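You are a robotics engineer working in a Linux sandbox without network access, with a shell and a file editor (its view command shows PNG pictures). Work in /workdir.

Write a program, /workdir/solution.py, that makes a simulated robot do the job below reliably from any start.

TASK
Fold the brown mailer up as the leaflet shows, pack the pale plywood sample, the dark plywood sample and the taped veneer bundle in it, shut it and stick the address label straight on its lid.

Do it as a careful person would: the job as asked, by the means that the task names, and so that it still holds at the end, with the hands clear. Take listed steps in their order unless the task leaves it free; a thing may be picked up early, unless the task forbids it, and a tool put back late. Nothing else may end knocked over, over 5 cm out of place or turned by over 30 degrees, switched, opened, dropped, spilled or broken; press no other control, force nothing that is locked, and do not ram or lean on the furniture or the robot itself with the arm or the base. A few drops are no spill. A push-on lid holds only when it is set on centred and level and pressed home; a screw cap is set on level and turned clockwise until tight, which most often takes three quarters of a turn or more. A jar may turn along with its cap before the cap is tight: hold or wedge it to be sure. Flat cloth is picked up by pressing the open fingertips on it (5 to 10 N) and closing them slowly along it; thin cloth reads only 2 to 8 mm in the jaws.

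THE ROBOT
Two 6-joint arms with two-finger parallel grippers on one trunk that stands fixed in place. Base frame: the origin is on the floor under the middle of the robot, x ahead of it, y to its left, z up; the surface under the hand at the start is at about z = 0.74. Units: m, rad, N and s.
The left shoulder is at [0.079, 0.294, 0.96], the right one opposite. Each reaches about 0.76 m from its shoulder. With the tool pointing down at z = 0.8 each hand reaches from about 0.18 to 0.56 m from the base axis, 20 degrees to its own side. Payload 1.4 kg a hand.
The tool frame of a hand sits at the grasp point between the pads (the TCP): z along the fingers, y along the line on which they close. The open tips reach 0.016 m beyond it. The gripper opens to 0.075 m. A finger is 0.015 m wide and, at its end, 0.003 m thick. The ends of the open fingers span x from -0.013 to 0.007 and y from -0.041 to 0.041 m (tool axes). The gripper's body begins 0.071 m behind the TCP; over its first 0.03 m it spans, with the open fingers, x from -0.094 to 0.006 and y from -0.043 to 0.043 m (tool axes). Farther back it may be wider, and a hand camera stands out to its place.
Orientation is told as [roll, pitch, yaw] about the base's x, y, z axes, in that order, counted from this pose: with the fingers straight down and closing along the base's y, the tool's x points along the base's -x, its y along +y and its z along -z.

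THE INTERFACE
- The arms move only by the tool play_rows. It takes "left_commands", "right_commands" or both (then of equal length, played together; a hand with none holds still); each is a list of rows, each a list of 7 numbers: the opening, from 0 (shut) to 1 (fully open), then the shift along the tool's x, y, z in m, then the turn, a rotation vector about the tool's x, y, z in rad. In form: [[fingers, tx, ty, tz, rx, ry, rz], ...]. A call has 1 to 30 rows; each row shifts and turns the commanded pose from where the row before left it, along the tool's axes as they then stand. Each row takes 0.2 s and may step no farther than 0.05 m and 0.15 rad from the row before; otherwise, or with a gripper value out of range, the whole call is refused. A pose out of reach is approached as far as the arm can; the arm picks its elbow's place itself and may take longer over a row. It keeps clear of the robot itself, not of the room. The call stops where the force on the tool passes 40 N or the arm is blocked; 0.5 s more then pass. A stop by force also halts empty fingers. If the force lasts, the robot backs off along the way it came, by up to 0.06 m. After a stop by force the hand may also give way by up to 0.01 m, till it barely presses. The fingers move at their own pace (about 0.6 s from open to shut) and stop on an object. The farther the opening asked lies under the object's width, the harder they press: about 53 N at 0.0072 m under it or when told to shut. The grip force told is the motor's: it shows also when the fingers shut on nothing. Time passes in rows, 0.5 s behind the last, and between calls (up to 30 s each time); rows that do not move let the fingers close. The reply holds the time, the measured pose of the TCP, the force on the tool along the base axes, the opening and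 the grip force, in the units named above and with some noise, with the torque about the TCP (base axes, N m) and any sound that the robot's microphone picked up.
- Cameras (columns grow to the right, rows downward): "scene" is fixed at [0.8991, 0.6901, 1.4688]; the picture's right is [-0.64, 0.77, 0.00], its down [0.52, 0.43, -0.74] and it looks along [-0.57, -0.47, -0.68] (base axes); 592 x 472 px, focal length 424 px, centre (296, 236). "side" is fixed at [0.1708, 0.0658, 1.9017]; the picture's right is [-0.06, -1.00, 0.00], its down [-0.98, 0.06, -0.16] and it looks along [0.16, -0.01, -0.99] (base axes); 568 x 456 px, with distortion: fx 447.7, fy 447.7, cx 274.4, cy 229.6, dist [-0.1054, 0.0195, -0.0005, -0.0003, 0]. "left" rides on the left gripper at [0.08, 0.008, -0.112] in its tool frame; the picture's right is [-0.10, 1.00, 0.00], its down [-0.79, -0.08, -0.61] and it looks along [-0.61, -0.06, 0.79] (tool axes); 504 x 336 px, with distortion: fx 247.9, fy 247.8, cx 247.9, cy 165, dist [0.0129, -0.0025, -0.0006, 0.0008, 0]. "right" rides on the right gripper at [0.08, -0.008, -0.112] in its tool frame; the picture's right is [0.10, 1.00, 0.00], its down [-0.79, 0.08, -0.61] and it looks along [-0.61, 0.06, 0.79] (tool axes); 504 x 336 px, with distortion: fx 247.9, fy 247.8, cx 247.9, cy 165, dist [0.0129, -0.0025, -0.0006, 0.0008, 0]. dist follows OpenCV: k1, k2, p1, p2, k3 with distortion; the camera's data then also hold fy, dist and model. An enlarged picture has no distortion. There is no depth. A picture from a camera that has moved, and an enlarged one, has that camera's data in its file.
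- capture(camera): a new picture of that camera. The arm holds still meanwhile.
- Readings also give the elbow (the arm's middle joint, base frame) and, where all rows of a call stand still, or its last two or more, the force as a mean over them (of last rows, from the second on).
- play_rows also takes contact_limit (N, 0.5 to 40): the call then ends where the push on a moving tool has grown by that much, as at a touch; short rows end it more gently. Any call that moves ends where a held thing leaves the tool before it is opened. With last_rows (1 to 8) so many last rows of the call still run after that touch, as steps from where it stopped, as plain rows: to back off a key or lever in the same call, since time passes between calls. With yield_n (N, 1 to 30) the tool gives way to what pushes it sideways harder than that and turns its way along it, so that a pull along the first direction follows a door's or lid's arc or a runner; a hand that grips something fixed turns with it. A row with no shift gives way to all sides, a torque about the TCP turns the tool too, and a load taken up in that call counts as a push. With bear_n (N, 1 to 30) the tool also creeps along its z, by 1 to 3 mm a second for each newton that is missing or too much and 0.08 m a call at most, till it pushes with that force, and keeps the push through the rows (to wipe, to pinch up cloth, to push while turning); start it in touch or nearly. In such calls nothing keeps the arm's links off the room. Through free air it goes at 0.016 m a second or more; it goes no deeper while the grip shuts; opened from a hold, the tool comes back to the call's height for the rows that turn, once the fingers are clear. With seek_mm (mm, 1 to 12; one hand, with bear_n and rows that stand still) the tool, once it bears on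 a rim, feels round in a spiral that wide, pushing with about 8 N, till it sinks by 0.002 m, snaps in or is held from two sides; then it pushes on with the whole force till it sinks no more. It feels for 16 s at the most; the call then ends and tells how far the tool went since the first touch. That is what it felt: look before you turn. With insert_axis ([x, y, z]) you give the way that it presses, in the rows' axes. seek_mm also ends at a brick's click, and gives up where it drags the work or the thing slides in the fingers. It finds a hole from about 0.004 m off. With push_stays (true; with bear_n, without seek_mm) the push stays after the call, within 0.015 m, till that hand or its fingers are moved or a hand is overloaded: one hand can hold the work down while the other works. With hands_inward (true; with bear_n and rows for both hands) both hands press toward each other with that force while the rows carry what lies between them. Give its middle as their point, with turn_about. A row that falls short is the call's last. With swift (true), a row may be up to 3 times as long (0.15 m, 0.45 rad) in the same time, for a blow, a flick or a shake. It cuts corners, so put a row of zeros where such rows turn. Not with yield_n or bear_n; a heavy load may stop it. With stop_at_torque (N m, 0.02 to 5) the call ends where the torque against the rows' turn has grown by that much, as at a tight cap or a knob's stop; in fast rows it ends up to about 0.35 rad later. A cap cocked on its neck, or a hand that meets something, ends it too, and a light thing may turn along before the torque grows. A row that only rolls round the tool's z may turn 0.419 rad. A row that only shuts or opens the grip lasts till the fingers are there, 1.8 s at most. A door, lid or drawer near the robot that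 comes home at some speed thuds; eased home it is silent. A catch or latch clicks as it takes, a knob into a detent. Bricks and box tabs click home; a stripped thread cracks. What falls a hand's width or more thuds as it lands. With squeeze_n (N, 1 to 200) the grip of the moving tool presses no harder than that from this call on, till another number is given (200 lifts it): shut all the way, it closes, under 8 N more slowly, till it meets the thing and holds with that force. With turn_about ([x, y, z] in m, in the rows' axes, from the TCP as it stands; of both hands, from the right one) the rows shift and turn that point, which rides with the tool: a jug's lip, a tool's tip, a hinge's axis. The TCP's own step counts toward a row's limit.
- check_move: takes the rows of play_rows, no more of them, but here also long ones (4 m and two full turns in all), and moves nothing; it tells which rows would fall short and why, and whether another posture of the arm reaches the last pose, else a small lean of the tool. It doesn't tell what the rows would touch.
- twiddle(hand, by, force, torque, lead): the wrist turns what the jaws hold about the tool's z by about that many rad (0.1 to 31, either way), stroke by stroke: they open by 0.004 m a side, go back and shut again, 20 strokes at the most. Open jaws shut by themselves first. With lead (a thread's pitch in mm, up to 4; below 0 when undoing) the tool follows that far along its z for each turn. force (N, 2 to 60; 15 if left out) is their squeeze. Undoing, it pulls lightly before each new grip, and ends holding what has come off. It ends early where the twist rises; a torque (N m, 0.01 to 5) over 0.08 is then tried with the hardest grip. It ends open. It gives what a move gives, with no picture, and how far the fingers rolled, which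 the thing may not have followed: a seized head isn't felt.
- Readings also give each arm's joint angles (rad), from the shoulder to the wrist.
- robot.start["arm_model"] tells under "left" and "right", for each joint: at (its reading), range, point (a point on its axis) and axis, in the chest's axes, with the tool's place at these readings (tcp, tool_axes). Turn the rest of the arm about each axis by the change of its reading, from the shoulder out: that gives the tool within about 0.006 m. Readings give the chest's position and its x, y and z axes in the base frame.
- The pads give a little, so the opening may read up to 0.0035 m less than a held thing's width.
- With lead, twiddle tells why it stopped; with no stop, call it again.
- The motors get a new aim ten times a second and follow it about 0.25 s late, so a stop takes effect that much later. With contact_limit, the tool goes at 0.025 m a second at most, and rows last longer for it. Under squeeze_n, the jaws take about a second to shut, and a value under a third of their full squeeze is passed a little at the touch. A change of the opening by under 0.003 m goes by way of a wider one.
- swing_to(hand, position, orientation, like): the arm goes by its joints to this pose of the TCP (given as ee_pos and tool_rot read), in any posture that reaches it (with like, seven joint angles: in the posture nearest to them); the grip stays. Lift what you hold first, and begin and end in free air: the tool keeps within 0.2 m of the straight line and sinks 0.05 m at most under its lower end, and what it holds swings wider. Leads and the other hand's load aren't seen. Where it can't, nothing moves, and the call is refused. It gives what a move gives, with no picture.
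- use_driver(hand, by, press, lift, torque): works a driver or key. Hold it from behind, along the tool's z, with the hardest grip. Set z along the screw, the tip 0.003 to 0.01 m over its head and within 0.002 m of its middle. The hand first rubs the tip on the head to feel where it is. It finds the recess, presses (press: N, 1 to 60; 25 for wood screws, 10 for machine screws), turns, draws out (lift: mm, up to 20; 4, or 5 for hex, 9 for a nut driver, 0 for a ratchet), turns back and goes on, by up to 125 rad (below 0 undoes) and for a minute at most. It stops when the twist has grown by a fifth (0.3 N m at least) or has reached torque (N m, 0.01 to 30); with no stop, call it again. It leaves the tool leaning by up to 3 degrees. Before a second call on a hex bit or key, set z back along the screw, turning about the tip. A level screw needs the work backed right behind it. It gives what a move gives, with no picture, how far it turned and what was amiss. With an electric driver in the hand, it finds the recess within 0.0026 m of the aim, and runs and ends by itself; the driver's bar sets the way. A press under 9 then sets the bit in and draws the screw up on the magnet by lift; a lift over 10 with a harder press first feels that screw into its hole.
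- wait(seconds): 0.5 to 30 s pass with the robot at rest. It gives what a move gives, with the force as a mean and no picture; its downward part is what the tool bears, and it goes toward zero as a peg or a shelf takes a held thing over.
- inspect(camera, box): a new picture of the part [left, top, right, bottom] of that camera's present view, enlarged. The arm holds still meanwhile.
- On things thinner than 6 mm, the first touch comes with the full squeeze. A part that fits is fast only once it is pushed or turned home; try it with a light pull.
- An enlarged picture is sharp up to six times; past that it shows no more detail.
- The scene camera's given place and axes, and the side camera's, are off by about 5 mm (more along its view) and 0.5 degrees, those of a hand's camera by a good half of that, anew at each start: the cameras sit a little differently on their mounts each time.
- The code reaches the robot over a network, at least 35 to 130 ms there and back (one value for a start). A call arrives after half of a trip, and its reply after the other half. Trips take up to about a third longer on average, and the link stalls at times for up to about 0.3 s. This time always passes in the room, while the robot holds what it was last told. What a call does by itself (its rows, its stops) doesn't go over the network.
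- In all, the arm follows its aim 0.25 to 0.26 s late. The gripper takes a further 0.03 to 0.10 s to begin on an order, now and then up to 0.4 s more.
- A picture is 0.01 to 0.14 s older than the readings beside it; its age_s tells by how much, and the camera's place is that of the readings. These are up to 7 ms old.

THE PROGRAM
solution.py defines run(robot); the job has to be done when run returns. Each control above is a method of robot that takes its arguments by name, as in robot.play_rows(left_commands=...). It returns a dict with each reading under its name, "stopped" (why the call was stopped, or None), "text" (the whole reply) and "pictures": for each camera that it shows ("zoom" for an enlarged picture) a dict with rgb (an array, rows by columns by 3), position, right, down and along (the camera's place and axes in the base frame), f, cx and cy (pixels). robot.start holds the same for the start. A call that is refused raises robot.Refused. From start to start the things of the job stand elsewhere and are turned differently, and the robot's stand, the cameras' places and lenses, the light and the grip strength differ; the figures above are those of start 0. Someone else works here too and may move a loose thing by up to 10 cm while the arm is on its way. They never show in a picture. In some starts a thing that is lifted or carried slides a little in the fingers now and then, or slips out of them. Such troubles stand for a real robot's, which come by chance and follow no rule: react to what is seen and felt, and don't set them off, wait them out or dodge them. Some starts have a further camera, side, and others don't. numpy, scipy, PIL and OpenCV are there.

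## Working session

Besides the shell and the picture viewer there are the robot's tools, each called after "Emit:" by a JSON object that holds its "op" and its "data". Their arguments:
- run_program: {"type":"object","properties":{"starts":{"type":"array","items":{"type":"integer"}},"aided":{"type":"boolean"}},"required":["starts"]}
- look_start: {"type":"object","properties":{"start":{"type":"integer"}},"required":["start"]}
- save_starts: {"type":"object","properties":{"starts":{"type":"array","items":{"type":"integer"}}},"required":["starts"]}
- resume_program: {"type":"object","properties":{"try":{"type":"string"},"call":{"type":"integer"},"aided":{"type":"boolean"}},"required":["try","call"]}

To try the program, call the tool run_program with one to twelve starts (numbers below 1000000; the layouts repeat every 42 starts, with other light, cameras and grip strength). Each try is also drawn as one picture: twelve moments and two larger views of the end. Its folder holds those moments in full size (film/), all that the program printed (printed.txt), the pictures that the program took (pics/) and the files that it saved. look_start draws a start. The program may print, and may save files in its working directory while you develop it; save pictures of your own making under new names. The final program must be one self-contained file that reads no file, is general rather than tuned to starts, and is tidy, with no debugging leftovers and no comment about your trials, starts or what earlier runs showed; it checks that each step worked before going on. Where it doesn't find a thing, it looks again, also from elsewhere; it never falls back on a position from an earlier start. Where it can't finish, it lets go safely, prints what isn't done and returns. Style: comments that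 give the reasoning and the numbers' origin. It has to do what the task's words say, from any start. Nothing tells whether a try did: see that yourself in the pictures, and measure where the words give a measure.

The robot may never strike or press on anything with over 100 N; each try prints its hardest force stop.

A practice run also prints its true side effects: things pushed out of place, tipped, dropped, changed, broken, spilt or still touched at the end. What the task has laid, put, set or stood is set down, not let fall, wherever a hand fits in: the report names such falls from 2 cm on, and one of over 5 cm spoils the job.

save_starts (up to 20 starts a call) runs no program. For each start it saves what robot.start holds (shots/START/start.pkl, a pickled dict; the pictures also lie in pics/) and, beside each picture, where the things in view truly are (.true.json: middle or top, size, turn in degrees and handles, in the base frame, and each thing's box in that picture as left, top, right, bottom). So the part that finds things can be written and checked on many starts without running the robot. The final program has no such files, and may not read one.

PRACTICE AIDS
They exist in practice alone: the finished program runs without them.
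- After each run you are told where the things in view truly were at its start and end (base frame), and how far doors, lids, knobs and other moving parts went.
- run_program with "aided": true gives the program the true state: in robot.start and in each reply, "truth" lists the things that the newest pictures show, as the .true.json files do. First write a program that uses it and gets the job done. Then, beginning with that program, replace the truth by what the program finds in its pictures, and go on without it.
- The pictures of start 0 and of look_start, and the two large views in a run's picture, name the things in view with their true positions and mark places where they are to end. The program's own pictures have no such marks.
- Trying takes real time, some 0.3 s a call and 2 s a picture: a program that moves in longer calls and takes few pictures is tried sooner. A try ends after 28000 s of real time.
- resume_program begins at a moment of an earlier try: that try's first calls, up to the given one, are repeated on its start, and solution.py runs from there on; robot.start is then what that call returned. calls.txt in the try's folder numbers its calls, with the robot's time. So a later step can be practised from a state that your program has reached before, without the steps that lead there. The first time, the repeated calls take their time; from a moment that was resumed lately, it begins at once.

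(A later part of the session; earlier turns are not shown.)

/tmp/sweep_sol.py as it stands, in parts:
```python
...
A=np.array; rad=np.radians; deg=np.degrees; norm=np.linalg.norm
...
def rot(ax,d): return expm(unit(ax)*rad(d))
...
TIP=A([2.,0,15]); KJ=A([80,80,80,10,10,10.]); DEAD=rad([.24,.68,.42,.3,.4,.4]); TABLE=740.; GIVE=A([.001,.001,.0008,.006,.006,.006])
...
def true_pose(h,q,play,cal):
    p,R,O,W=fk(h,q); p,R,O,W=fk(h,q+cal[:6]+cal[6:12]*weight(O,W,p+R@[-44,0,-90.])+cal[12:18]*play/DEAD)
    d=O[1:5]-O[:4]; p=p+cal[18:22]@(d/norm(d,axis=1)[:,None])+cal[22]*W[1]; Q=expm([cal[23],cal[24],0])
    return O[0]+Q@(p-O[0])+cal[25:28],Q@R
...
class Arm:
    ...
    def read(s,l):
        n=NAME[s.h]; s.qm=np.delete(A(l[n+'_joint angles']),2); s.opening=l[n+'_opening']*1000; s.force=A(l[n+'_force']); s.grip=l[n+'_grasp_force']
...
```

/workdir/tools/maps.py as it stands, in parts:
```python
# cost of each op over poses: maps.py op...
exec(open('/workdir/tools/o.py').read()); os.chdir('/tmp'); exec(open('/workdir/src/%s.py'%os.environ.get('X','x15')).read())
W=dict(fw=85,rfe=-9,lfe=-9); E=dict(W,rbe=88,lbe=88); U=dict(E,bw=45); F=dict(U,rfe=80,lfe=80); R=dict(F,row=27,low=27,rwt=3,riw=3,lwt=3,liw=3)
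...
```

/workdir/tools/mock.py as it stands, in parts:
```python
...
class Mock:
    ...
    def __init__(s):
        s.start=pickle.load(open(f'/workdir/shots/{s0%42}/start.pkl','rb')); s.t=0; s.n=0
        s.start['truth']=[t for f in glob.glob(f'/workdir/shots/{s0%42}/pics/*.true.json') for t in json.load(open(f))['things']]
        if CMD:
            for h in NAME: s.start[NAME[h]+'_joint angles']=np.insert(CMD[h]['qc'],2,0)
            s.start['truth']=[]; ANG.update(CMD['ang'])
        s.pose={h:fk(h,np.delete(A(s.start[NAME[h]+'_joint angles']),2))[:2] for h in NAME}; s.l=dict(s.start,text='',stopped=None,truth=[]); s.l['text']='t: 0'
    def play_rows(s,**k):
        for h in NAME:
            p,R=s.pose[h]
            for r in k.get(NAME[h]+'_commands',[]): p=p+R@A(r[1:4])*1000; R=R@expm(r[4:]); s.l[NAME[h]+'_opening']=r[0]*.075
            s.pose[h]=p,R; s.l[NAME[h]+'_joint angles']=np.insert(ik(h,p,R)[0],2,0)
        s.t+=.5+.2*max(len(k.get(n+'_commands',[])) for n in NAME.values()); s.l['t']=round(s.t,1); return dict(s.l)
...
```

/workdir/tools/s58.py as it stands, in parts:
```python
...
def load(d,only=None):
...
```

View /workdir/view/s.png

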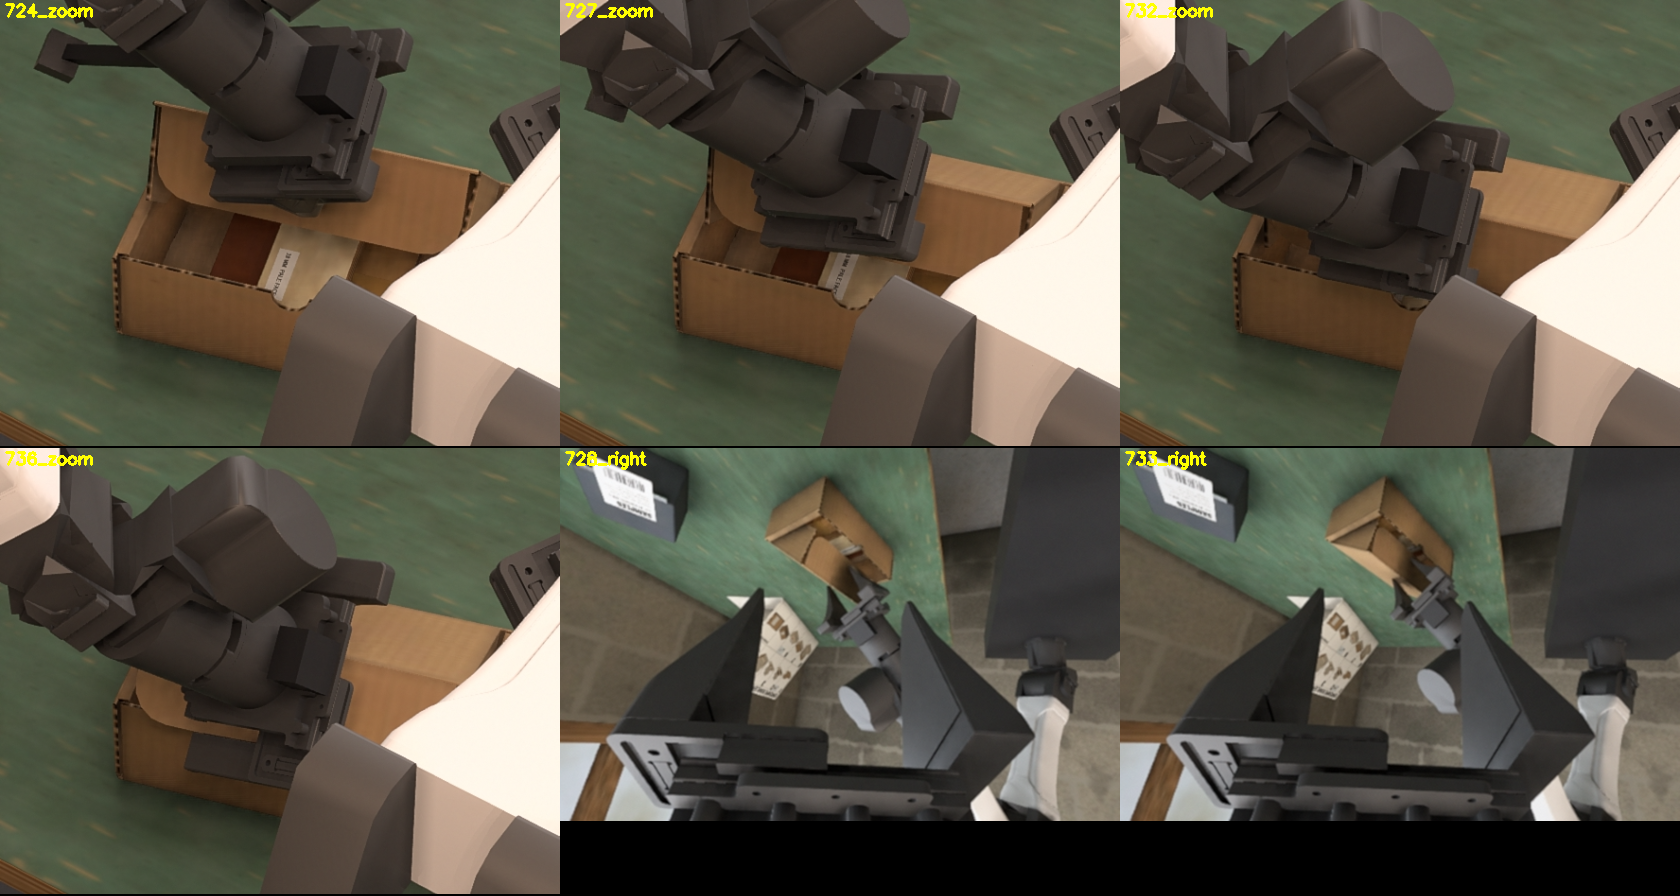

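```bash
cd /workdir; grep -n "plan roll" runs/062_start{7,33,1,37}/log.txt | cut -c1-190; awk '/plan roll/{n++} n==2' runs/062_start7/log.txt | head -48 | cut -c1-150
```

```text
runs/062_start7/log.txt:227:plan roll l 2.4 left [-97.5 -12.   80. ] [ 0.   0.5 -0.9] [ 0.  -0.9 -0.5] hold rbe/132,98/-50/1
runs/062_start7/log.txt:269:plan roll r 3.4 right [97.5  0.  80. ] [ 0.   0.3 -0.9] [ 0.  -0.9 -0.3] hold fw/-62,98/30/-1
runs/062_start7/log.txt:319:plan roll r 2.7 right [97.5  0.  80. ] [ 0.   0.3 -0.9] [ 0.  -0.9 -0.3] hold fw/-32,98/40/-1
runs/062_start7/log.txt:362:plan roll r 5.0 right [97.5  0.  80. ] [ 0.   0.3 -0.9] [ 0.  -0.9 -0.3] hold fw/-32,98/40/-1
runs/062_start33/log.txt:166:plan roll l 3.3 left [-97.5 -12.   80. ] [ 0.   0.5 -0.9] [ 0.  -0.9 -0.5] hold rbe/132,98/-50/1
runs/062_start33/log.txt:199:plan roll r 2.8 right [97.5  0.  80. ] [ 0.   0.3 -0.9] [ 0.  -0.9 -0.3] hold fw/-32,98/40/-1
runs/062_start33/log.txt:230:plan roll r 2.4 right [ 97.5 -12.   80. ] [ 0.   0.3 -0.9] [ 0.  -0.9 -0.3] hold fw/-62,98/30/-1
runs/062_start1/log.txt:195:plan roll r 4.3 right [ 97.5 -12.   80. ] [ 0.   0.5 -0.9] [ 0.  -0.9 -0.5] hold lbe/-132,98/-42/-1
runs/062_start1/log.txt:237:plan roll l 2.3 left [-97.5 -12.   80. ] [ 0.   0.3 -0.9] [ 0.  -0.9 -0.3] hold fw/32,98/40/1
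runs/062_start1/log.txt:281:plan roll l 1.9 left [-97.5 -12.   80. ] [ 0.   0.3 -0.9] [ 0.  -0.9 -0.3] hold fw/32,98/40/1
runs/062_start37/log.txt:231:plan roll r 2.4 right [ 97.5 -12.   80. ] [ 0.   0.5 -0.9] [ 0.  -0.9 -0.5] hold lbe/-132,98/-50/-1
runs/062_start37/log.txt:265:plan roll l 3.1 left [-97.5   0.   80. ] [ 0.   0.3 -0.9] [ 0.  -0.9 -0.3] hold fw/32,98/40/1
plan roll r 3.4 right [97.5  0.  80. ] [ 0.   0.3 -0.9] [ 0.  -0.9 -0.3] hold fw/-62,98/30/-1
grab 829.9 L[-63 -66 34] d[-1 -2 -4] F[-1 -1 0] o2 box[1 -3 2]0/0 
handle 831.3 L[-62 -64 34] d[-2 -2 -4] F[0 -2 11] o2 box[1 -3 1]0/0 fw=91 row=9
roll-4 834.8 R[188 0 79] d[-5 0 7] F[0 0 -2] 
roll-3 836.8 R[150 0 108] d[-3 0 4] F[1 0 -2] 
roll-2 838.5 R[115 0 117] d[0 0 1] F[0 -2 0] 
roll-1 839.7 R[96 -4 111] d[2 -4 -5] F[1 -1 1] o20 
roll0 841.1 R[88 -5 85] d[5 -5 -11] F[0 -1 1] o38 
roll1 842.3 R[85 -5 68] d[9 -5 -14] F[1 1 -2] o43 
roll2 844.0 R[86 -5 57] d[12 -5 -14] F[0 1 -2] o42 
roll2 845.6 R[80 -2 62] d[6 -2 -8] F[1 -1 -1] o42 
roll3 846.7 R[87 -3 51] d[11 -3 -11] F[2 0 -1] o39 
DWELT 0 [9.2, 1.0, 1.1] 83.6 91.1 39.199999999999996
roll4 848.4 R[84 0 49] d[8 0 -5] F[1 0 1] o31 
roll5 849.7 R[83 3 44] d[5 3 0] F[3 -3 1] o26 
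roll6 851.4 R[102 -1 23] d[22 -1 -2] F[1 0 0] o26 rbe=84
roll7 852.7 R[107 -1 20] d[20 -1 -2] F[1 0 -2] o18 rbe=80
roll8 853.5 R[108 -1 17] d[17 0 -4] F[-3 2 -1] o14 
shut 856.0 L[-62 -64 34] d[-2 -2 -4] F[0 -1 12] o2 R[105 -3 16] d[11 -3 -4] F[1 0 -1] o2 rbe=78 rfe=78 row=7
SHUT 0 [6.6, 0.8, 0.9] 83.6 91.0 2.5
LIGHT 0 [6.6, 0.8, 0.9] 83.6 91.0 3.1
slide 860.4 R[104 -2 15] d[10 -2 1] F[3 -3 13] o3 
SLID 0 [5.7, 0.8, 0.9] 83.6 91.2 3.1
OPEN 0 [5.9, 0.7, 0.8] 83.6 91.2 24.2
up 864.5 R[91 0 86] d[2 -2 1] F[-1 0 -2] o24 
ease 866.0 L[-64 -66 34] d[-2 -3 -4] F[1 3 2] o2 box[-1 -3 5]0/3 row=10 tilt=3
ROLLED 0 [10.0, 0.7, 0.8] 83.6 90.4 24.2
ANG 875.5 [ 417.   19. -106.] {'fw': 90, 'bw': 84, 'rfe': 78, 'rbe': 78, 'row': 10, 'lfe': 90, 'lbe': 90, 'low': 90, 'lwt': 80, 'liw': 99}
STEP raise the sides 875.5
cost row 0.4
plan raise r 0.4 right hold fw/-32,98/0/-1
grab 885.8 L[-36 -62 35] d[-4 -1 -3] F[0 0 1] o2 box[1 -2 2]-1/0 tilt=0
handle 887.2 L[-34 -64 35] d[-2 -1 -2] F[2 2 11] o2 box[1 -2 5]-1/3 tilt=3
lift 889.5 L[-35 -67 70] d[-4 -3 -2] F[1 0 -2] o2 box[0 -5 37]-1/2 tilt=0
under 892.7 R[221 -1 12] d[0 -2 0] F[1 2 0] box[1 -5 38]-1/2 
lower 895.3 L[-34 -69 35] d[-2 -5 -3] F[-1 -1 14] o2 R[213 -2 37] d[-1 -2 2] F[0 1 -1] box[1 -7 2]0/1 fw=88 row=22
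raise 898.1 R[153 0 107] d[-1 0 3] F[0 0 -2] box[1 -7 1]0/0 rbe=85 riw=4 row=63 rwt=5
out 900.5 R[244 -1 76] d[-1 0 0] F[0 0 -1] riw=1 row=28 rwt=1
ease 902.0 L[-35 -69 35] d[-3 -5 -3] F[-2 -2 4] o2 
ANG 910.8 [ 410.   20. -106.] {'fw': 88, 'bw': 84, 'rfe': 81, 'rbe': 85, 'row': 28, 'lfe': 90, 'lbe': 90, 'low': 90, 'lwt': 80, 'liw': 99}
STEP roll the sides in 910.8
cost row inf
  there [ 430.  -20. -106.] [] 2.7
plan carry 0.0 -1 [ 30.  -63.2  43. ] [ 0.  0. -1.] [ 410.   20. -106.] [ 430.  -20. -106.]
held 918.9 L[29 -67 42] d[-1 -4 -1] F[0 1 1] o3 R[312 -52 282] d[1 -1 0] F[0 0 -1] o75 box[0 -4 2]-1/0 rfe=81
carry 920.5 L[59 -36 43] d[-4 -3 0] F[-4 -3 0] o3 box[31 27 2]0/0 
up 923.0 L[29 -67 92] d[-1 -2 -1] F[-1 0 -2] o26 box[-2 -2 1]0/0 
anchor 926.9 [-0.8  0.   0.3 -0.1  0.1 -0.8] [-0.3  0.   0.3 -0.2  0.1 -0. ] 
```

```bash
cd /workdir; f(){ sed -n "$2p" runs/062_start$1/log.txt | grep -v "^anchor" | cut -c1-175; echo; }; f 7 227,232; f 7 258,269; f 7 316,328;  f 7 360,370; f 33 195,207; f 1 234,262
```

```text
plan roll l 2.4 left [-97.5 -12.   80. ] [ 0.   0.5 -0.9] [ 0.  -0.9 -0.5] hold rbe/132,98/-50/1
grab 754.3 R[104 68 47] d[2 -1 -3] F[1 0 1] o2 box[2 0 2]-1/0 fw=87
erect 755.9 R[104 56 48] d[2 1 -1] F[-1 2 10] o2 bw=57
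erect 757.6 R[103 41 43] d[2 0 -3] F[-1 2 2] o2 box[3 -1 1]-1/0 bw=73
erect 759.2 R[104 29 36] d[3 -1 -3] F[-1 1 4] o2 box[3 -1 1]-2/0 bw=89
handle 760.4 R[103 28 36] d[2 -1 -2] F[0 -1 12] o2 box[3 -1 2]-2/0 

ROLLED 1 [89.6, 80.3, 99.0] 89.7 86.6 24.5
ANG 803.8 [ 424.  -23. -111.] {'fw': 86, 'bw': 84, 'rfe': 80, 'rbe': 86, 'row': 22, 'lfe': 90, 'lbe': 90, 'low': 90, 'lwt': 80, 'liw': 99}
STEP roll the sides in 803.8
cost row inf
  there [ 424.   17. -105.] [] 2.9
plan carry 0.0 -1 [ 30.  -64.3  42.9] [ 0.   0.1 -1. ] [ 424.  -23. -111.] [ 424.   17. -105.]
held 811.8 L[30 -67 41] d[0 -3 -2] F[-1 -1 1] o3 R[279 -54 283] d[1 -1 1] F[-2 0 -1] o75 box[0 -3 2]-1/0 bw=84
carry 813.4 L[0 -77 41] d[-1 0 -2] F[1 2 0] o3 box[-37 -16 2]5/0 
up 815.9 L[28 -67 93] d[-2 1 0] F[1 -1 -3] o26 box[1 -2 1]-1/0 
ANG 818.7 [ 422.   17. -106.] {'fw': 86, 'bw': 84, 'rfe': 80, 'rbe': 86, 'row': 22, 'lfe': 90, 'lbe': 90, 'low': 90, 'lwt': 80, 'liw': 99}
cost row 3.4
plan roll r 3.4 right [97.5  0.  80. ] [ 0.   0.3 -0.9] [ 0.  -0.9 -0.3] hold fw/-62,98/30/-1

ANG 926.9 [ 429.  -18. -106.] {'fw': 88, 'bw': 84, 'rfe': 81, 'rbe': 85, 'row': 27, 'lfe': 90, 'lbe': 90, 'low': 90, 'lwt': 80, 'liw': 99}
cost row 2.7
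plan roll r 2.7 right [97.5  0.  80. ] [ 0.   0.3 -0.9] [ 0.  -0.9 -0.3] hold fw/-32,98/40/-1
grab 939.2 L[-32 -65 35] d[0 -2 -3] F[0 0 1] o2 box[1 -3 2]0/0 
handle 940.6 L[-32 -63 35] d[-2 -2 -3] F[-1 -4 12] o2 box[1 -3 1]0/0 fw=91 row=10
roll-4 943.7 R[190 -4 77] d[-3 -3 4] F[1 0 -2] 
roll-3 945.8 R[150 0 108] d[-3 0 4] F[1 0 -2] 
roll-2 947.4 R[114 1 118] d[-1 1 3] F[2 -1 0] 
roll-1 948.6 R[93 -2 113] d[0 -2 -3] F[1 0 1] o20 
roll0 950.0 R[85 -5 84] d[2 -5 -11] F[0 0 2] o38 
roll1 951.8 R[82 -3 71] d[6 -2 -11] F[0 -1 -1] o44 
roll2 952.8 R[86 -6 56] d[12 -6 -15] F[0 0 -1] o40 

STEP roll the sides in 1020.7
cost row 5.0
plan roll r 5.0 right [97.5  0.  80. ] [ 0.   0.3 -0.9] [ 0.  -0.9 -0.3] hold fw/-32,98/40/-1
grab 1031.5 L[-33 -65 37] d[-1 -2 -1] F[-1 0 1] o2 box[1 -3 2]0/0 rbe=85 row=28
handle 1032.9 L[-33 -64 37] d[-2 -2 -1] F[-1 -4 12] o2 box[1 -3 1]0/0 fw=91 row=11
roll-4 1035.8 R[189 -2 78] d[-4 -2 5] F[1 -1 -2] 
roll-3 1037.8 R[151 1 109] d[-3 1 5] F[1 1 -2] 
roll-2 1039.4 R[116 -3 116] d[0 -3 1] F[0 1 -2] 
roll-1 1040.6 R[94 -4 111] d[0 -4 -5] F[1 -1 2] o20 
roll0 1042.1 R[87 -4 86] d[4 -5 -9] F[1 0 1] o38 
roll1 1043.3 R[83 -2 71] d[7 -2 -11] F[1 0 0] o43 rfe=83 row=15

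ROLLED 1 [89.6, 80.7, 98.6] 89.6 85.9 24.2
ANG 603.9 [ 436.   13. -107.] {'fw': 86, 'bw': 84, 'rfe': 82, 'rbe': 87, 'row': 22, 'lfe': 90, 'lbe': 90, 'low': 90, 'lwt': 81, 'liw': 99}
STEP roll the sides in 603.9
cost row 2.8
plan roll r 2.8 right [97.5  0.  80. ] [ 0.   0.3 -0.9] [ 0.  -0.9 -0.3] hold fw/-32,98/40/-1
grab 614.5 L[-31 -66 37] d[1 -2 -1] F[-1 0 2] o2 box[0 -3 1]1/0 bw=84
handle 615.9 L[-31 -64 36] d[0 -2 -1] F[0 -2 13] o2 fw=91 row=13
roll-4 619.3 R[188 1 82] d[-5 1 9] F[1 -1 1] box[-8 -1 1]2/0 
roll-3 621.4 R[150 0 108] d[-3 0 3] F[0 0 -2] box[-7 -1 1]2/0 
roll-2 623.1 R[114 -2 115] d[-1 -2 0] F[2 -2 0] 
roll-1 624.4 R[93 -4 110] d[-1 -4 -6] F[1 -2 2] o20 
roll0 625.8 R[87 -4 85] d[4 -4 -11] F[1 -1 2] o38 
roll1 627.5 R[85 -5 66] d[10 -5 -17] F[1 0 -1] o44 

up 713.2 L[27 -64 91] d[-2 3 -1] F[0 0 -2] o26 box[1 -2 1]0/0 
ANG 716.2 [421.  45. -77.] {'fw': 86, 'bw': 84, 'rfe': 90, 'rbe': 90, 'row': 90, 'rwt': 80, 'riw': 99, 'lfe': 88, 'lbe': 86, 'low': 22}
cost low 2.3
plan roll l 2.3 left [-97.5 -12.   80. ] [ 0.   0.3 -0.9] [ 0.  -0.9 -0.3] hold fw/32,98/40/1
grab 726.5 R[31 -66 36] d[0 -2 -2] F[0 -1 -1] o2 box[1 -2 2]-1/0 
handle 727.9 R[32 -63 35] d[2 -1 -2] F[1 -1 11] o2 box[1 -2 1]-1/0 fw=91
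roll-4 731.4 L[-190 -12 74] d[3 0 2] F[-1 1 -2] low=40
roll-3 733.4 L[-153 -12 106] d[1 0 1] F[-2 0 -2] liw=4 low=63 lwt=5
roll-2 735.0 L[-115 -13 115] d[0 -1 -1] F[0 -2 -2] low=83
roll-1 736.4 L[-92 -11 119] d[2 0 2] F[-2 -1 1] o20 lfe=90 liw=8 low=90 lwt=9
roll0 737.8 L[-82 -11 102] d[1 1 7] F[-6 -1 9] o38 lbe=92 lfe=92 liw=12 lwt=23
roll1 739.7 L[-77 -10 99] d[-1 2 18] F[-8 -5 12] o45 lbe=94 lfe=104 lwt=29
roll2 741.5 L[-73 -10 93] d[1 2 22] F[-11 -4 21] o41 lbe=97 lfe=112 lwt=37
roll2 742.3 L[-73 -10 93] d[1 2 22] F[-12 -6 24] o40 
roll2 743.1 L[-73 -10 93] d[1 2 22] F[-12 -5 22] o40 
roll3 745.1 L[-73 -10 85] d[2 2 23] F[-10 -7 26] o35 box[2 -1 1]-1/0 lwt=48
roll3 746.0 L[-73 -10 85] d[2 2 23] F[-10 -6 24] o35 
roll3 746.8 L[-73 -10 85] d[2 2 23] F[-9 -5 24] o35 
DWELT 0 [91.0, 47.8, 10.8] 83.5 90.7 34.6
roll4 748.5 L[-73 -11 76] d[3 1 21] F[-8 -7 27] o33 liw=10 lwt=59
roll4 749.8 L[-73 -11 75] d[3 1 21] F[-8 -7 26] o32 
roll4 750.6 L[-73 -10 75] d[3 2 22] F[-8 -7 28] o32 
roll5 752.3 L[-77 -9 68] d[2 3 24] F[-5 -8 27] o27 lfe=108 lwt=74
roll5 753.1 L[-76 -9 69] d[2 3 25] F[-2 -5 27] o27 lbe=93 lfe=100
roll5 753.9 L[-77 -9 68] d[2 3 24] F[-2 -7 27] o27 
   !! stopped in row 3 (left hand): the force on the tool passed its limit at 40 N (the readings are from after the stop); the commanded pose is now the measured one
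roll6 757.0 L[-94 -9 28] d[1 0 -1] F[0 -1 0] o26 box[-2 -1 3]0/1 lbe=89 lfe=90 liw=76 lwt=82
```

```bash
cd /workdir; grep -v "^anchor" runs/062_start40/log.txt | sed -n 1,62p | cut -c1-165
```

```text
POSE [ 5.8 -3.   0.3] 0.93 837
FOUND [(array([360., 545.,  90.]), np.float32(1.8599921)), (array([475., 360., 102.]), np.float32(1.7427979)), (array([620., -65.,   0.]), np.float32(1.5417619)), (a
ANG 55.8 [327.  81. -78.] {}
STEP crease the front wall 55.8
cost fw 11.2
  there [327.  81. -78.] ['second', 'third'] 11.2
  there [ 427.  121. -102.] ['second', 'third'] 1.1
transfer second 1.3 left [475. 360. 102.] [ 0.  0. -1.] [-387.8  238.9    4. ]
seek second [475.5 361.  101.4] 1.0
at 80.5 L[-244 203 4] d[-2 -1 0] F[0 0 1] o72 box[0 0 1]0/0 
held 83.0 L[-244 202 2] d[-2 -1 -2] F[0 0 1] o48 R[330 -128 279] d[-1 -1 0] F[0 1 1] o75 
down 95.2 L[-389 234 2] d[-1 -4 -2] F[1 -2 4] o48 
up 97.9 L[-388 238 98] d[0 0 0] F[1 -2 -1] o59 
transfer third 1.4 right [620. -65.   0.] [ 0.1  0.6 -0.8] [530.4 -58.6   6.9]
seek third [620.3 -65.2 176.7] 0.72
at 110.1 R[203 256 7] d[-1 0 0] F[1 -1 0] o72 
held 112.4 L[-188 -14 287] d[1 -1 2] F[-1 0 1] o75 R[204 256 6] d[0 -1 -1] F[0 0 2] o48 
down 122.7 R[528 -63 7] d[-2 -4 1] F[-2 -3 8] o48 
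up 125.1 R[532 -60 104] d[1 -1 3] F[1 1 -2] o58 
plan haul 0.0 left (1, -1, -1, 26) [327.  81. -78.] [ 427.  121. -102.]
shut 138.6 L[123 -62 8] d[2 -6 3] F[-2 0 13] o56 box[1 -2 2]0/0 
tilt 140.1 L[123 -66 7] d[0 1 2] F[-3 -1 11] o56 fw=4 rfe=2
clamp 141.5 L[122 -66 6] d[0 -1 1] F[-2 -2 7] o55 
tilt 142.9 L[122 -65 6] d[0 -1 1] F[-2 -2 6] o55 box[1 -2 1]0/0 fw=12
EAR 0 55.1
haul 146.4 L[71 3 9] d[4 5 1] F[2 0 0] o55 box[-14 108 4]-24/2 fw=6
open 147.8 L[122 -60 6] d[1 2 -1] F[1 2 -1] o62 box[3 3 2]0/0 fw=0
off 149.0 L[115 -64 22] d[0 -1 -3] F[0 1 -1] o62 box[-3 1 12]-2/3 tilt=3
ANG 152.3 [ 456.  192. -110.] {}
cost fw 0.9
plan ear fw 0.9 right (1, -1, 1, 32) 60 hold [-44.  -44.    4.5] [ 0.  0. -1.] 56
hold 165.4 L[-43 -43 6] d[1 1 1] F[-2 0 22] o56 box[0 0 1]0/0 rfe=0 tilt=0
shut 174.5 R[121 -61 8] d[-1 -5 3] F[1 -1 12] o54 box[0 -1 1]0/0 
tilt 176.0 R[121 -66 7] d[0 2 2] F[2 -1 12] o50 
clamp 177.4 R[122 -63 6] d[0 1 1] F[2 -1 6] o43 
EAR 0 43.4
open 178.7 R[119 -63 7] d[-4 -3 1] F[1 0 -1] o62 
off 180.0 R[127 -65 22] d[-5 -1 -1] F[-2 0 -2] o62 
shut 189.1 R[118 -67 7] d[-4 -9 2] F[1 -1 12] o54 
tilt 190.5 R[119 -69 7] d[-3 -2 1] F[1 -1 12] o50 
clamp 192.0 R[119 -65 6] d[-3 -1 1] F[2 -1 8] o43 
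EAR 1 43.0
open 193.3 R[119 -63 7] d[-4 -3 1] F[-1 0 1] o62 
off 194.7 R[137 -68 15] d[5 -4 -9] F[-1 0 -1] o62 
shut 204.2 R[125 -61 7] d[3 -3 1] F[4 -1 13] o56 
tilt 205.7 R[124 -64 7] d[2 1 2] F[4 -1 12] o56 fw=4 rfe=5
clamp 207.1 R[125 -65 7] d[3 -1 2] F[6 -2 9] o54 
tilt 208.9 R[125 -65 5] d[3 -1 0] F[6 -2 8] o54 fw=17 rfe=2
tilt 210.6 R[125 -64 6] d[3 -1 -1] F[7 -2 9] o54 fw=32
tilt 212.2 R[124 -64 6] d[2 -2 0] F[3 0 9] o54 box[0 -1 2]0/0 fw=46
tilt 213.9 R[125 -63 5] d[3 -1 -2] F[8 -3 10] o54 fw=60 rfe=-0
EAR 2 54.4
back 226.8 R[126 -62 6] d[3 -2 -1] F[1 4 4] o54 fw=31
open 228.1 R[125 -63 6] d[3 0 0] F[2 2 3] o62 fw=28 rfe=2
off 229.4 R[126 -62 8] d[-6 -6 -14] F[-4 0 -4] o62 
ANG 237.9 [449. -33. -87.] {'fw': 28, 'row': 3, 'low': 3, 'lwt': 2, 'liw': 2, 'tilt': 12}
STEP raise the front wall 237.9
cost fw 9.1
plan fw 9.1 right -22 hold [-44.   44.    4.5] [ 0.4 -0.2 -0.9] 72
hold 271.0 L[-47 49 19] d[-3 5 14] F[-3 -1 21] o72 box[8 -2 30]0/14 bw=7 l=3 lbe=12 llw=8 low=12 rfe=7 row=3 tilt=14
in 272.4 R[-20 -141 6] d[2 -2 -2] F[0 0 2] box[9 -2 30]0/14 
in 275.1 R[-24 -116 14] d[-2 3 2] F[0 -2 0] fw=26
```

```bash
cd /workdir; export OMP_NUM_THREADS=1; head -12 tools/o.py | cut -c1-220; cat > /tmp/ear.py <<'E'
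exec(open('/workdir/tools/o.py').read())
import glob
def recs(f):
    o=[]
    with open(f,'rb') as F:
        while True:
            try: o.append(pickle.load(F))
            except EOFError: return o
rows=[]
for f in sorted(glob.glob('/workdir/runs/06[0-2]*/rec.pkl')+glob.glob('/workdir/runs/059*/rec.pkl')):
    R=recs(f)
    for i,(tag,st,last) in enumerate(R):
        if tag!='clamp': continue
        h=[h for h in(1,-1) if abs(st[h]['g']-43)<.5][0]; n=NAME[h]; ok=last[n+'_opening']>.049
        o=[]
        for j in(i-4,i-3,i-2,i-1):
            s,l=R[j][1][h],R[j][2]; qm=np.delete(A(l[n+'_joint angles']),2); M=rot(Z,st['box'][2]); c=A([*st['box'][:2],TABLE])
            pg,Rg=true_pose(h,s['q'],s['play'],s['cal']); pm,Rm=true_pose(h,qm-s['bend'],s['play'],s['cal']); sg=np.sign(s['pt'][1]); op=l[n+'_opening']*1000
            a=M.T@(pm+Rm@(TIP+Y*sg*(op/2+1.2))-c); bb=M.T@(pm+Rm@(TIP-Y*sg*(op/2+1.2))-c)
            o.append(f"t{deg(np.arcsin(-sg*Rg[2,1])):5.1f}>{deg(np.arcsin(-sg*Rm[2,1])):5.1f} A{abs(a[1]):.0f} z{a[2]:.1f} B{abs(bb[1]):.0f} o{op:.0f}")
        print(f.split('/')[-2][1:].replace('_start','-'),n[0],'OK' if ok else '--',' | '.join(o[:1]+o[2:3]),'o%.0f'%op)
E
python3 /tmp/ear.py
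```

```text
# offline planner bench
import os,sys,time
os.chdir('/tmp'); CMD=None
for _n in('lib','geo','vis','plan','see','ops','end'): exec(open(f'/workdir/src/{_n}.py').read())
os.chdir('/workdir')
class Off(Rig):
    def __init__(s,pose,**ang):
        s.ang=dict({k:0 for k in(*PANELS,'tilt')},**ang); s.set(*pose); s.blocks={}; s.things={}; s.packed={}; s.shun={}; s.arm={h:type('a',(),{'cal':USUAL*0}) for h in NAME}
def taz(R):
    z=R[:,2]; t=deg(np.arccos(-z[2])); az=deg(np.arctan2(z[1],z[0])); r=logm(aim(t,az).T@R)[2]; return f'({t:.0f},{az:.0f},{deg(r):.0f})'
def tell(b,plan,full=1):
    if not plan or len(plan)==1: print('none'); return
60-26 r -- t -2.4> -2.0 A60 z7.5 B131 o69 | t -2.4> -2.5 A64 z7.2 B120 o54 o50
60-26 r -- t -3.4> -2.8 A59 z7.3 B131 o70 | t -3.4> -3.1 A65 z7.0 B121 o54 o50
60-26 r -- t -1.4> -0.6 A62 z7.0 B133 o69 | t -1.4> -1.1 A63 z6.9 B120 o55 o51
60-26 r -- t -1.4> -1.1 A63 z6.9 B120 o55 | t -0.0> -0.0 A86 z8.8 B86 o45 o45
60-26 r -- t -2.4> -1.6 A61 z7.0 B132 o69 | t -2.4> -1.4 A64 z7.2 B120 o54 o50
60-26 r -- t -3.4> -3.2 A58 z8.1 B129 o68 | t -3.4> -2.7 A64 z6.9 B120 o53 o50
60-26 r -- t -1.4> -0.9 A60 z6.3 B131 o68 | t -1.4> -0.5 A64 z6.7 B121 o55 o50
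60-26 r OK t -2.4> -1.8 A59 z6.6 B130 o69 | t -2.4> -2.4 A61 z6.7 B121 o57 o55
60-33 r -- t -2.4> -1.4 A61 z7.4 B132 o69 | t -2.4> -1.4 A64 z7.3 B119 o53 o50
60-33 r OK t -3.4> -3.6 A58 z6.8 B129 o69 | t -3.4> -3.2 A62 z7.4 B120 o56 o54
60-37 l -- t -2.4> -1.3 A60 z7.2 B121 o58 | t  0.0>  0.0 A89 z10.0 B89 o50 o50
60-37 l -- t -3.4> -2.7 A57 z7.7 B128 o68 | t -3.4> -2.4 A61 z7.0 B121 o58 o52
60-37 l -- t -1.4> -0.8 A64 z7.7 B121 o55 | t  0.0>  0.0 A88 z8.6 B88 o51 o51
60-37 l -- t -2.4> -1.5 A64 z7.8 B121 o55 | t  0.0>  0.0 A90 z10.2 B90 o50 o50
60-37 l OK t -3.4> -2.9 A58 z8.3 B129 o69 | t -3.4> -2.5 A65 z7.1 B122 o55 o55
60-40 l OK t -2.4> -2.1 A58 z7.6 B130 o69 | t -2.4> -1.8 A64 z7.8 B122 o56 o55
60-40 r OK t -2.4> -1.8 A60 z6.8 B131 o69 | t -2.4> -1.8 A62 z7.1 B120 o55 o55
60-41 r OK t -2.4> -2.3 A56 z7.3 B127 o69 | t -2.4> -2.1 A59 z7.5 B119 o58 o55
60-7 r -- t -2.4> -2.3 A62 z6.1 B122 o58 | t -0.0> -0.0 A89 z6.9 B89 o49 o49
60-7 r OK t -3.4> -3.1 A59 z7.3 B130 o68 | t -3.4> -2.5 A65 z6.0 B123 o55 o55
61-1 l OK t -4.0> -3.0 A58 z7.0 B130 o69 | t -4.0> -2.2 A67 z6.3 B124 o55 o55
61-1 r -- t -4.0> -2.6 A60 z7.4 B131 o69 | t -4.0> -2.3 A66 z6.0 B123 o54 o54
61-1 r -- t -5.5> -5.4 A58 z10.7 B128 o68 | t -5.5> -3.0 A69 z6.7 B125 o53 o50
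61-1 r OK t -2.4> -1.9 A59 z6.5 B131 o69 | t -2.4> -1.9 A60 z6.0 B123 o60 o60
61-1 r -- t -6.5> -5.8 A57 z10.5 B127 o68 | t -6.5> -2.9 A71 z6.8 B129 o56 o54
61-1 r OK t -3.4> -3.1 A58 z8.2 B129 o69 | t -3.4> -2.1 A66 z7.2 B123 o54 o55
61-13 l -- t -4.0> -3.8 A59 z8.8 B130 o69 | t -4.0> -2.6 A69 z7.0 B124 o52 o52
61-13 l -- t -5.5> -5.0 A58 z10.0 B129 o68 | t -5.5> -3.2 A72 z7.1 B127 o53 o50
61-13 l -- t -2.4> -2.2 A57 z7.0 B128 o68 | t -2.4> -0.9 A65 z7.0 B123 o55 o50
61-13 l -- t -6.5> -6.1 A60 z11.4 B131 o69 | t -6.5> -4.1 A73 z7.7 B129 o53 o50
61-13 l -- t -3.4> -3.7 A55 z8.1 B126 o69 | t -3.4> -2.6 A64 z6.5 B120 o54 o51
61-13 l -- t -4.0> -3.7 A58 z8.8 B129 o69 | t -4.0> -2.4 A68 z6.7 B123 o53 o51
61-13 l -- t -5.5> -5.5 A58 z10.7 B130 o69 | t -5.5> -3.0 A72 z7.0 B128 o53 o54
61-13 l -- t -2.4> -2.2 A57 z7.4 B128 o69 | t -2.4> -1.1 A66 z7.2 B123 o55 o50
61-13 l -- t -6.5> -7.1 A57 z12.5 B127 o68 | t -6.5> -4.3 A72 z7.5 B126 o52 o51
61-13 l -- t -3.4> -2.5 A60 z7.5 B131 o68 | t -3.4> -2.4 A67 z6.7 B121 o52 o51
61-13 r OK t -4.0> -3.4 A58 z7.8 B129 o69 | t -4.0> -2.7 A66 z6.0 B124 o56 o56
61-13 r -- t -4.0> -3.1 A60 z6.9 B131 o69 | t -4.0> -2.4 A65 z6.0 B122 o55 o54
61-13 r -- t -5.5> -5.1 A58 z9.1 B128 o68 | t -5.5> -2.8 A69 z5.6 B125 o53 o52
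61-13 r -- t -2.4> -0.9 A65 z5.2 B122 o55 | t -0.0> -0.0 A90 z6.6 B90 o50 o50
61-13 r -- t -6.5> -6.1 A60 z6.9 B130 o68 | t -6.5> -3.0 A74 z2.5 B130 o53 o50
61-13 r OK t -3.4> -3.3 A56 z7.6 B127 o68 | t -3.4> -2.4 A63 z5.5 B121 o55 o55
61-26 r -- t -4.0> -3.7 A58 z8.4 B129 o69 | t -4.0> -2.7 A65 z6.7 B121 o53 o50
61-26 r -- t -5.5> -6.1 A54 z11.6 B125 o69 | t -5.5> -5.5 A63 z10.2 B122 o56 o51
61-26 r OK t -2.4> -2.2 A59 z6.7 B130 o69 | t -2.4> -2.0 A61 z6.9 B120 o56 o55
61-26 r -- t -4.0> -3.7 A59 z7.1 B129 o68 | t -4.0> -2.6 A67 z5.5 B124 o54 o53
61-26 r -- t -5.5> -5.6 A58 z8.8 B128 o68 | t -5.5> -3.2 A73 z5.7 B127 o52 o51
61-26 r OK t -2.4> -2.3 A58 z5.1 B129 o69 | t -2.4> -2.0 A65 z5.2 B123 o55 o55
61-33 r OK t -4.0> -3.7 A59 z7.0 B131 o69 | t -4.0> -3.8 A60 z7.2 B121 o58 o58
61-37 l OK t -4.0> -5.0 A52 z10.3 B123 o69 | t -4.0> -2.9 A63 z6.9 B121 o56 o55
61-7 r OK t -4.0> -2.4 A61 z5.7 B131 o68 | t -4.0> -2.6 A65 z6.2 B122 o55 o55
62-1 l OK t -4.0> -2.9 A60 z6.3 B131 o69 | t -4.0> -2.3 A66 z5.7 B124 o56 o56
62-1 r OK t -4.0> -4.0 A59 z8.4 B130 o69 | t -4.0> -2.7 A66 z6.3 B124 o55 o55
62-26 l -- t -4.0> -3.7 A58 z8.7 B129 o68 | t -4.0> -2.5 A69 z7.1 B124 o53 o50
62-26 l -- t -5.5> -5.1 A60 z10.0 B130 o68 | t -5.5> -3.0 A70 z6.8 B128 o56 o50
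62-26 l -- t -2.4> -2.0 A58 z7.0 B129 o69 | t -2.4> -1.8 A60 z6.8 B126 o64 o64
62-26 l -- t -6.5> -5.4 A63 z10.0 B133 o68 | t -6.5> -3.0 A77 z6.9 B132 o53 o50
62-26 l -- t -3.4> -5.6 A49 z10.1 B119 o68 | t -3.4> -3.0 A62 z6.2 B118 o54 o50
62-26 r -- t -4.0> -2.9 A65 z6.5 B119 o52 | t -0.0>  0.0 A91 z7.1 B91 o51 o51
62-26 r -- t -5.5> -4.4 A60 z8.2 B131 o69 | t -5.5> -3.4 A69 z6.3 B124 o53 o50
62-26 r -- t -2.4> -1.4 A60 z6.5 B131 o68 | t -2.4> -1.8 A62 z6.7 B118 o53 o50
62-26 r -- t -6.5> -6.8 A54 z12.1 B124 o69 | t -6.5> -5.0 A69 z8.5 B123 o52 o51
62-26 r -- t -3.4> -2.7 A60 z6.9 B131 o69 | t -3.4> -2.7 A63 z6.4 B119 o53 o50
62-26 r -- t -4.0> -3.8 A59 z7.0 B131 o70 | t -4.0> -2.7 A68 z5.6 B125 o54 o51
62-26 r -- t -5.5> -5.0 A57 z8.2 B127 o68 | t -5.5> -3.0 A70 z4.8 B125 o52 o50
62-26 r -- t -2.4> -2.2 A58 z5.3 B129 o68 | t -2.4> -1.2 A69 z5.8 B123 o52 o52
62-26 r -- t -6.5> -6.6 A58 z10.3 B128 o68 | t -6.5> -4.4 A70 z6.0 B126 o54 o51
62-26 r -- t -3.4> -3.9 A54 z7.3 B125 o68 | t -3.4> -3.1 A61 z5.9 B117 o54 o51
62-33 r OK t -4.0> -3.5 A60 z7.3 B131 o69 | t -4.0> -3.3 A64 z7.2 B121 o55 o55
62-37 l -- t -4.0> -3.6 A60 z7.1 B130 o68 | t -4.0> -2.7 A68 z5.9 B125 o54 o50
62-37 l -- t -5.5> -4.9 A60 z8.8 B131 o69 | t -5.5> -3.3 A72 z6.3 B128 o54 o50
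62-37 l -- t -2.4> -2.2 A59 z6.5 B129 o68 | t -2.4> -1.4 A66 z6.2 B121 o52 o52
62-37 l -- t -6.5> -5.8 A61 z10.0 B131 o68 | t -6.4> -4.0 A72 z7.0 B127 o53 o53
62-37 l -- t -3.4> -3.2 A58 z6.5 B129 o69 | t -3.4> -2.7 A65 z5.5 B120 o53 o50
62-37 l OK t -4.0> -2.7 A61 z7.6 B132 o69 | t -4.0> -2.0 A68 z6.0 B126 o55 o55
62-37 r OK t -4.0> -2.9 A60 z7.6 B131 o69 | t -4.0> -2.7 A65 z7.5 B123 o55 o55
62-40 l OK t -4.0> -3.0 A60 z8.0 B131 o69 | t -4.0> -2.7 A66 z7.6 B123 o56 o56
62-40 r -- t -4.0> -2.6 A60 z7.6 B131 o69 | t -4.0> -2.5 A66 z7.7 B121 o54 o50
62-40 r -- t -5.5> -5.1 A58 z10.2 B129 o69 | t -5.5> -2.8 A71 z7.1 B127 o54 o50
62-40 r OK t -2.4> -2.0 A58 z6.9 B129 o69 | t -2.4> -1.9 A64 z6.4 B123 o56 o56
62-7 r -- t -4.0> -3.6 A59 z7.5 B130 o68 | t -4.0> -2.7 A69 z6.0 B123 o52 o50
62-7 r -- t -5.5> -4.8 A57 z9.5 B128 o69 | t -5.5> -3.2 A67 z6.4 B123 o54 o50
62-7 r -- t -2.4> -2.7 A54 z7.0 B125 o69 | t -2.4> -1.7 A65 z5.5 B125 o57 o49
62-7 r -- t -6.5> -4.2 A63 z8.4 B135 o69 | t -6.5> -3.3 A71 z6.5 B125 o52 o51
62-7 r -- t -3.4> -5.4 A50 z9.0 B120 o68 | t -3.4> -2.0 A66 z4.0 B120 o52 o51
62-7 r -- t -4.0> -2.8 A60 z6.7 B131 o69 | t -4.0> -2.7 A65 z5.4 B122 o54 o50
62-7 r -- t -5.5> -5.3 A58 z9.8 B129 o69 | t -5.5> -3.1 A70 z5.8 B124 o52 o51
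62-7 r OK t -2.4> -2.0 A59 z5.8 B130 o69 | t -2.4> -1.2 A65 z5.7 B123 o56 o55
```

```bash
cd /workdir; for s in 1 37; do awk '/STEP fold the wings/{p=1} /STEP pack/{p=0} p' runs/062_start$s/log.txt | grep -v "^anchor\|^  there\|^out\|^ease" | cut -c1-140 | sed "s/'//g" | head -44; echo; done
```

```text
STEP fold the wings 842.1
cost llw 1.2
plan llw 1.2 left -137 hold fw/32,98/20/1 [-0.3 -0.  -0.9] 3
grab 854.4 R[32 -61 34] d[0 -1 -4] F[0 0 0] o2 box[0 -1 2]0/0 
handle 855.8 R[32 -61 35] d[2 1 -3] F[1 -2 11] o2 box[0 -1 1]0/0 
in 857.2 L[-139 98 117] d[0 0 0] F[-1 1 1] 
in 858.2 L[-137 82 116] d[0 1 -2] F[0 1 -1] 
llw-2r46x0 859.3 L[-136 69 117] d[1 0 -3] F[-1 3 -2] llw=11
llw16r45x0 860.3 L[-135 56 117] d[-2 3 -4] F[-1 4 -4] llw=22
llw27r46x0 861.3 L[-129 49 120] d[-1 4 -2] F[-2 3 0] llw=35
llw39r44x0 862.3 L[-120 39 122] d[0 0 -1] F[0 1 -2] llw=53
llw55r45x0 863.3 L[-108 34 123] d[1 1 -1] F[-2 3 0] llw=72
llw72r43x0 864.6 L[-96 32 124] d[0 3 0] F[-3 2 0] llw=91
llw88r42x0 865.7 L[-84 35 125] d[0 5 0] F[-3 -1 0] llw=110
llw105r40x0 866.7 L[-73 44 125] d[-1 8 2] F[-5 -3 1] llw=132
llw127r36x-1 867.8 L[-61 58 128] d[2 11 6] F[-1 -3 2] l=-6 llw=153
llw158r35x-1 868.8 L[-58 71 124] d[-1 13 3] F[-1 -5 2] llw=171
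top 881.4 L[-58 71 124] d[-1 13 3] F[-1 -5 2] R[32 -61 35] d[2 0 -3] F[1 -3 12] o2 
ANG 895.8 [413.  44. -78.] {fw: 91, bw: 84, rfe: 90, rbe: 90, row: 90, rwt: 80, riw: 99, lfe: 90, lbe: 90, low: 90, lwt
STEP fold the wings 895.8
cost rlw 2.9
plan rlw 2.9 right 137 hold fw/-32,98/20/-1 [ 0.3 -0.  -0.9] 3
grab 907.1 L[-33 -60 37] d[-1 0 -1] F[0 0 1] o2 box[1 -1 2]0/0 l=-1
handle 908.5 L[-32 -62 37] d[-1 0 -1] F[-3 -3 13] o2 box[1 -1 1]0/0 
in 910.1 R[136 99 114] d[-1 -1 -2] F[1 2 1] 
in 911.2 R[134 83 113] d[-1 -1 -5] F[0 2 0] rlw=2
rlw-1r43x0 912.2 R[135 68 114] d[-2 -1 -5] F[0 4 -2] rlw=12
rlw19r43x0 913.4 R[133 57 115] d[-2 2 -7] F[3 5 -3] box[1 -1 2]0/0 rlw=22
rlw31r44x0 914.4 R[127 51 121] d[1 5 -2] F[3 6 -2] box[1 -1 1]0/0 rlw=26
rlw42r43x0 915.4 R[120 45 125] d[0 6 1] F[3 5 0] 
rlw54r41x0 916.6 R[112 44 129] d[1 9 5] F[3 5 -1] 
rlw64r37x1 917.6 R[105 49 130] d[3 12 6] F[4 5 0] rlw=20
rlw71r31x1 918.4 R[99 52 130] d[2 10 7] F[3 1 1] box[1 -2 1]0/0 l=10
rlw83r25x1 919.4 R[88 57 130] d[-2 10 7] F[3 2 1] 
rlw110r19x1 920.4 R[78 66 123] d[-3 10 2] F[3 4 -2] l=6 rlw=26
rlw154r17x0 921.5 R[83 87 125] d[9 22 4] F[2 5 -2] l=4 rlw=19
top 934.2 L[-32 -62 37] d[0 0 0] F[-1 -2 13] o2 R[83 87 125] d[9 22 4] F[2 5 -2] 
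ANG 950.6 [392.  50. -93.] {fw: 91, bw: 91, rfe: 90, rbe: 90, row: 90, rwt: 81, riw: 99, rlw: 18, lfe: 90, lbe: 90, low
STEP fold the wings 950.6
cost rlw 4.1
plan rlw 4.1 right 137 hold fw/-32,98/50/-1 [ 0.8 -0.  -0.6] 3
grab 962.4 L[-31 -62 37] d[1 -1 -2] F[1 0 1] o2 box[0 -3 2]1/0 l=2 rlw=18
handle 963.9 L[-31 -62 36] d[1 -1 -2] F[1 -3 14] o2 box[0 -3 1]0/0 
in 965.5 R[142 63 119] d[1 -1 -2] F[1 1 0] 

STEP fold the wings 798.6
cost llw 1.6
plan llw 1.6 left -137 hold fw/32,98/30/1 [-0.5 -0.  -0.9] 3
grab 808.5 R[32 -62 37] d[1 -1 -1] F[1 0 1] o2 box[0 -1 2]0/0 tilt=0
handle 809.9 R[32 -61 38] d[1 0 1] F[3 -3 15] o2 box[0 -1 1]0/0 
in 811.2 L[-139 100 118] d[0 2 1] F[0 0 0] 
in 812.2 L[-136 83 120] d[1 2 2] F[-1 3 -1] 
llw-3r45x0 813.3 L[-137 70 120] d[0 1 0] F[0 -1 0] llw=8
llw14r45x0 814.2 L[-134 63 121] d[-1 7 -1] F[-2 4 0] llw=15
llw22r44x0 815.0 L[-131 56 122] d[-1 5 -1] F[-2 6 -2] llw=24
llw31r44x1 815.8 L[-126 48 122] d[-1 3 -1] F[-1 2 -1] llw=33
llw44r44x1 816.7 L[-117 45 124] d[1 6 1] F[-3 4 0] llw=39
llw56r40x1 817.9 L[-108 48 129] d[1 12 5] F[-3 5 2] llw=35
llw68r32x1 818.9 L[-94 58 132] d[5 17 8] F[-3 4 0] box[0 -1 1]-1/0 l=9 llw=20
llw95r18x1 820.0 L[-78 68 128] d[10 15 7] F[-2 -2 0] l=4 llw=23
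top 832.6 L[-78 68 128] d[10 15 7] F[-2 -2 0] R[32 -62 38] d[1 0 1] F[1 -3 13] o2 
   !! the right forearm leant on something, up to 6 N
ANG 848.5 [360.  -9. -46.] {fw: 91, bw: 90, rfe: 90, rbe: 90, row: 90, rwt: 81, riw: 98, lfe: 90, lbe: 90, low: 90, lwt
STEP fold the wings 848.5
cost llw 6.8
plan llw 6.8 left -137 hold fw/62,98/30/1 [-0.5 -0.  -0.9] 3
grab 858.5 R[60 -63 37] d[-2 -2 -1] F[0 0 1] o3 box[0 -1 2]0/0 l=2 llw=19
handle 859.9 R[61 -61 38] d[-1 -1 0] F[0 -4 14] o2 box[0 -1 1]0/0 
in 861.3 L[-143 67 116] d[-1 1 -5] F[-1 -1 1] 
in 862.3 L[-135 55 121] d[2 3 2] F[1 1 0] 
llw15r43x0 863.3 L[-131 44 119] d[2 3 -1] F[1 3 1] llw=30
llw30r42x0 864.3 L[-126 33 117] d[0 3 -2] F[-2 1 1] llw=43
llw44r43x0 865.3 L[-115 25 116] d[2 2 -3] F[-5 1 1] llw=63
llw62r42x0 866.2 L[-99 17 120] d[7 0 1] F[-3 1 0] llw=90
llw87r43x-1 867.4 L[-80 20 121] d[6 5 2] F[-4 0 -2] llw=113
llw112r41x-1 868.6 L[-60 30 122] d[8 9 4] F[-2 0 0] l=-2 llw=133
llw144r43x-1 869.7 L[-46 51 122] d[6 15 2] F[-3 -1 1] l=-4 llw=159
top 882.3 L[-46 51 122] d[6 15 2] F[-3 -1 1] R[60 -62 38] d[-2 -1 0] F[-1 -5 12] o2 
ANG 894.7 [361.  -5. -49.] {fw: 91, bw: 84, rfe: 90, rbe: 90, row: 90, rwt: 81, riw: 98, lfe: 90, lbe: 90, low: 90, lwt
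STEP fold the wings 894.7
cost rlw 13.3
plan carry 0.0 -1 [-30.  -60.6  43. ] [ 0. -0. -1.] [361.  -5. -49.] [421.  -5. -73.]
held 904.7 L[-30 -58 39] d[1 3 -4] F[-1 -1 0] o2 R[139 -235 290] d[3 -2 3] F[1 1 2] o75 box[-1 3 2]0/0 bw=84 l=-1
carry 907.1 L[-11 0 40] d[1 1 -3] F[2 0 0] o2 box[40 46 2]-24/0 
up 909.4 L[-28 -58 91] d[2 2 -2] F[2 0 -2] o26 box[0 1 1]0/0 
ANG 912.3 [422.  -5. -73.] {fw: 91, bw: 84, rfe: 90, rbe: 90, row: 90, rwt: 81, riw: 98, lfe: 90, lbe: 90, low: 90, lwt
cost rlw 3.2
plan rlw 3.2 right 137 hold fw/-32,98/20/-1 [ 0.3 -0.  -0.9] 3
grab 922.6 L[-29 -58 38] d[3 2 0] F[-1 -1 0] o2 box[0 3 1]0/0 
```

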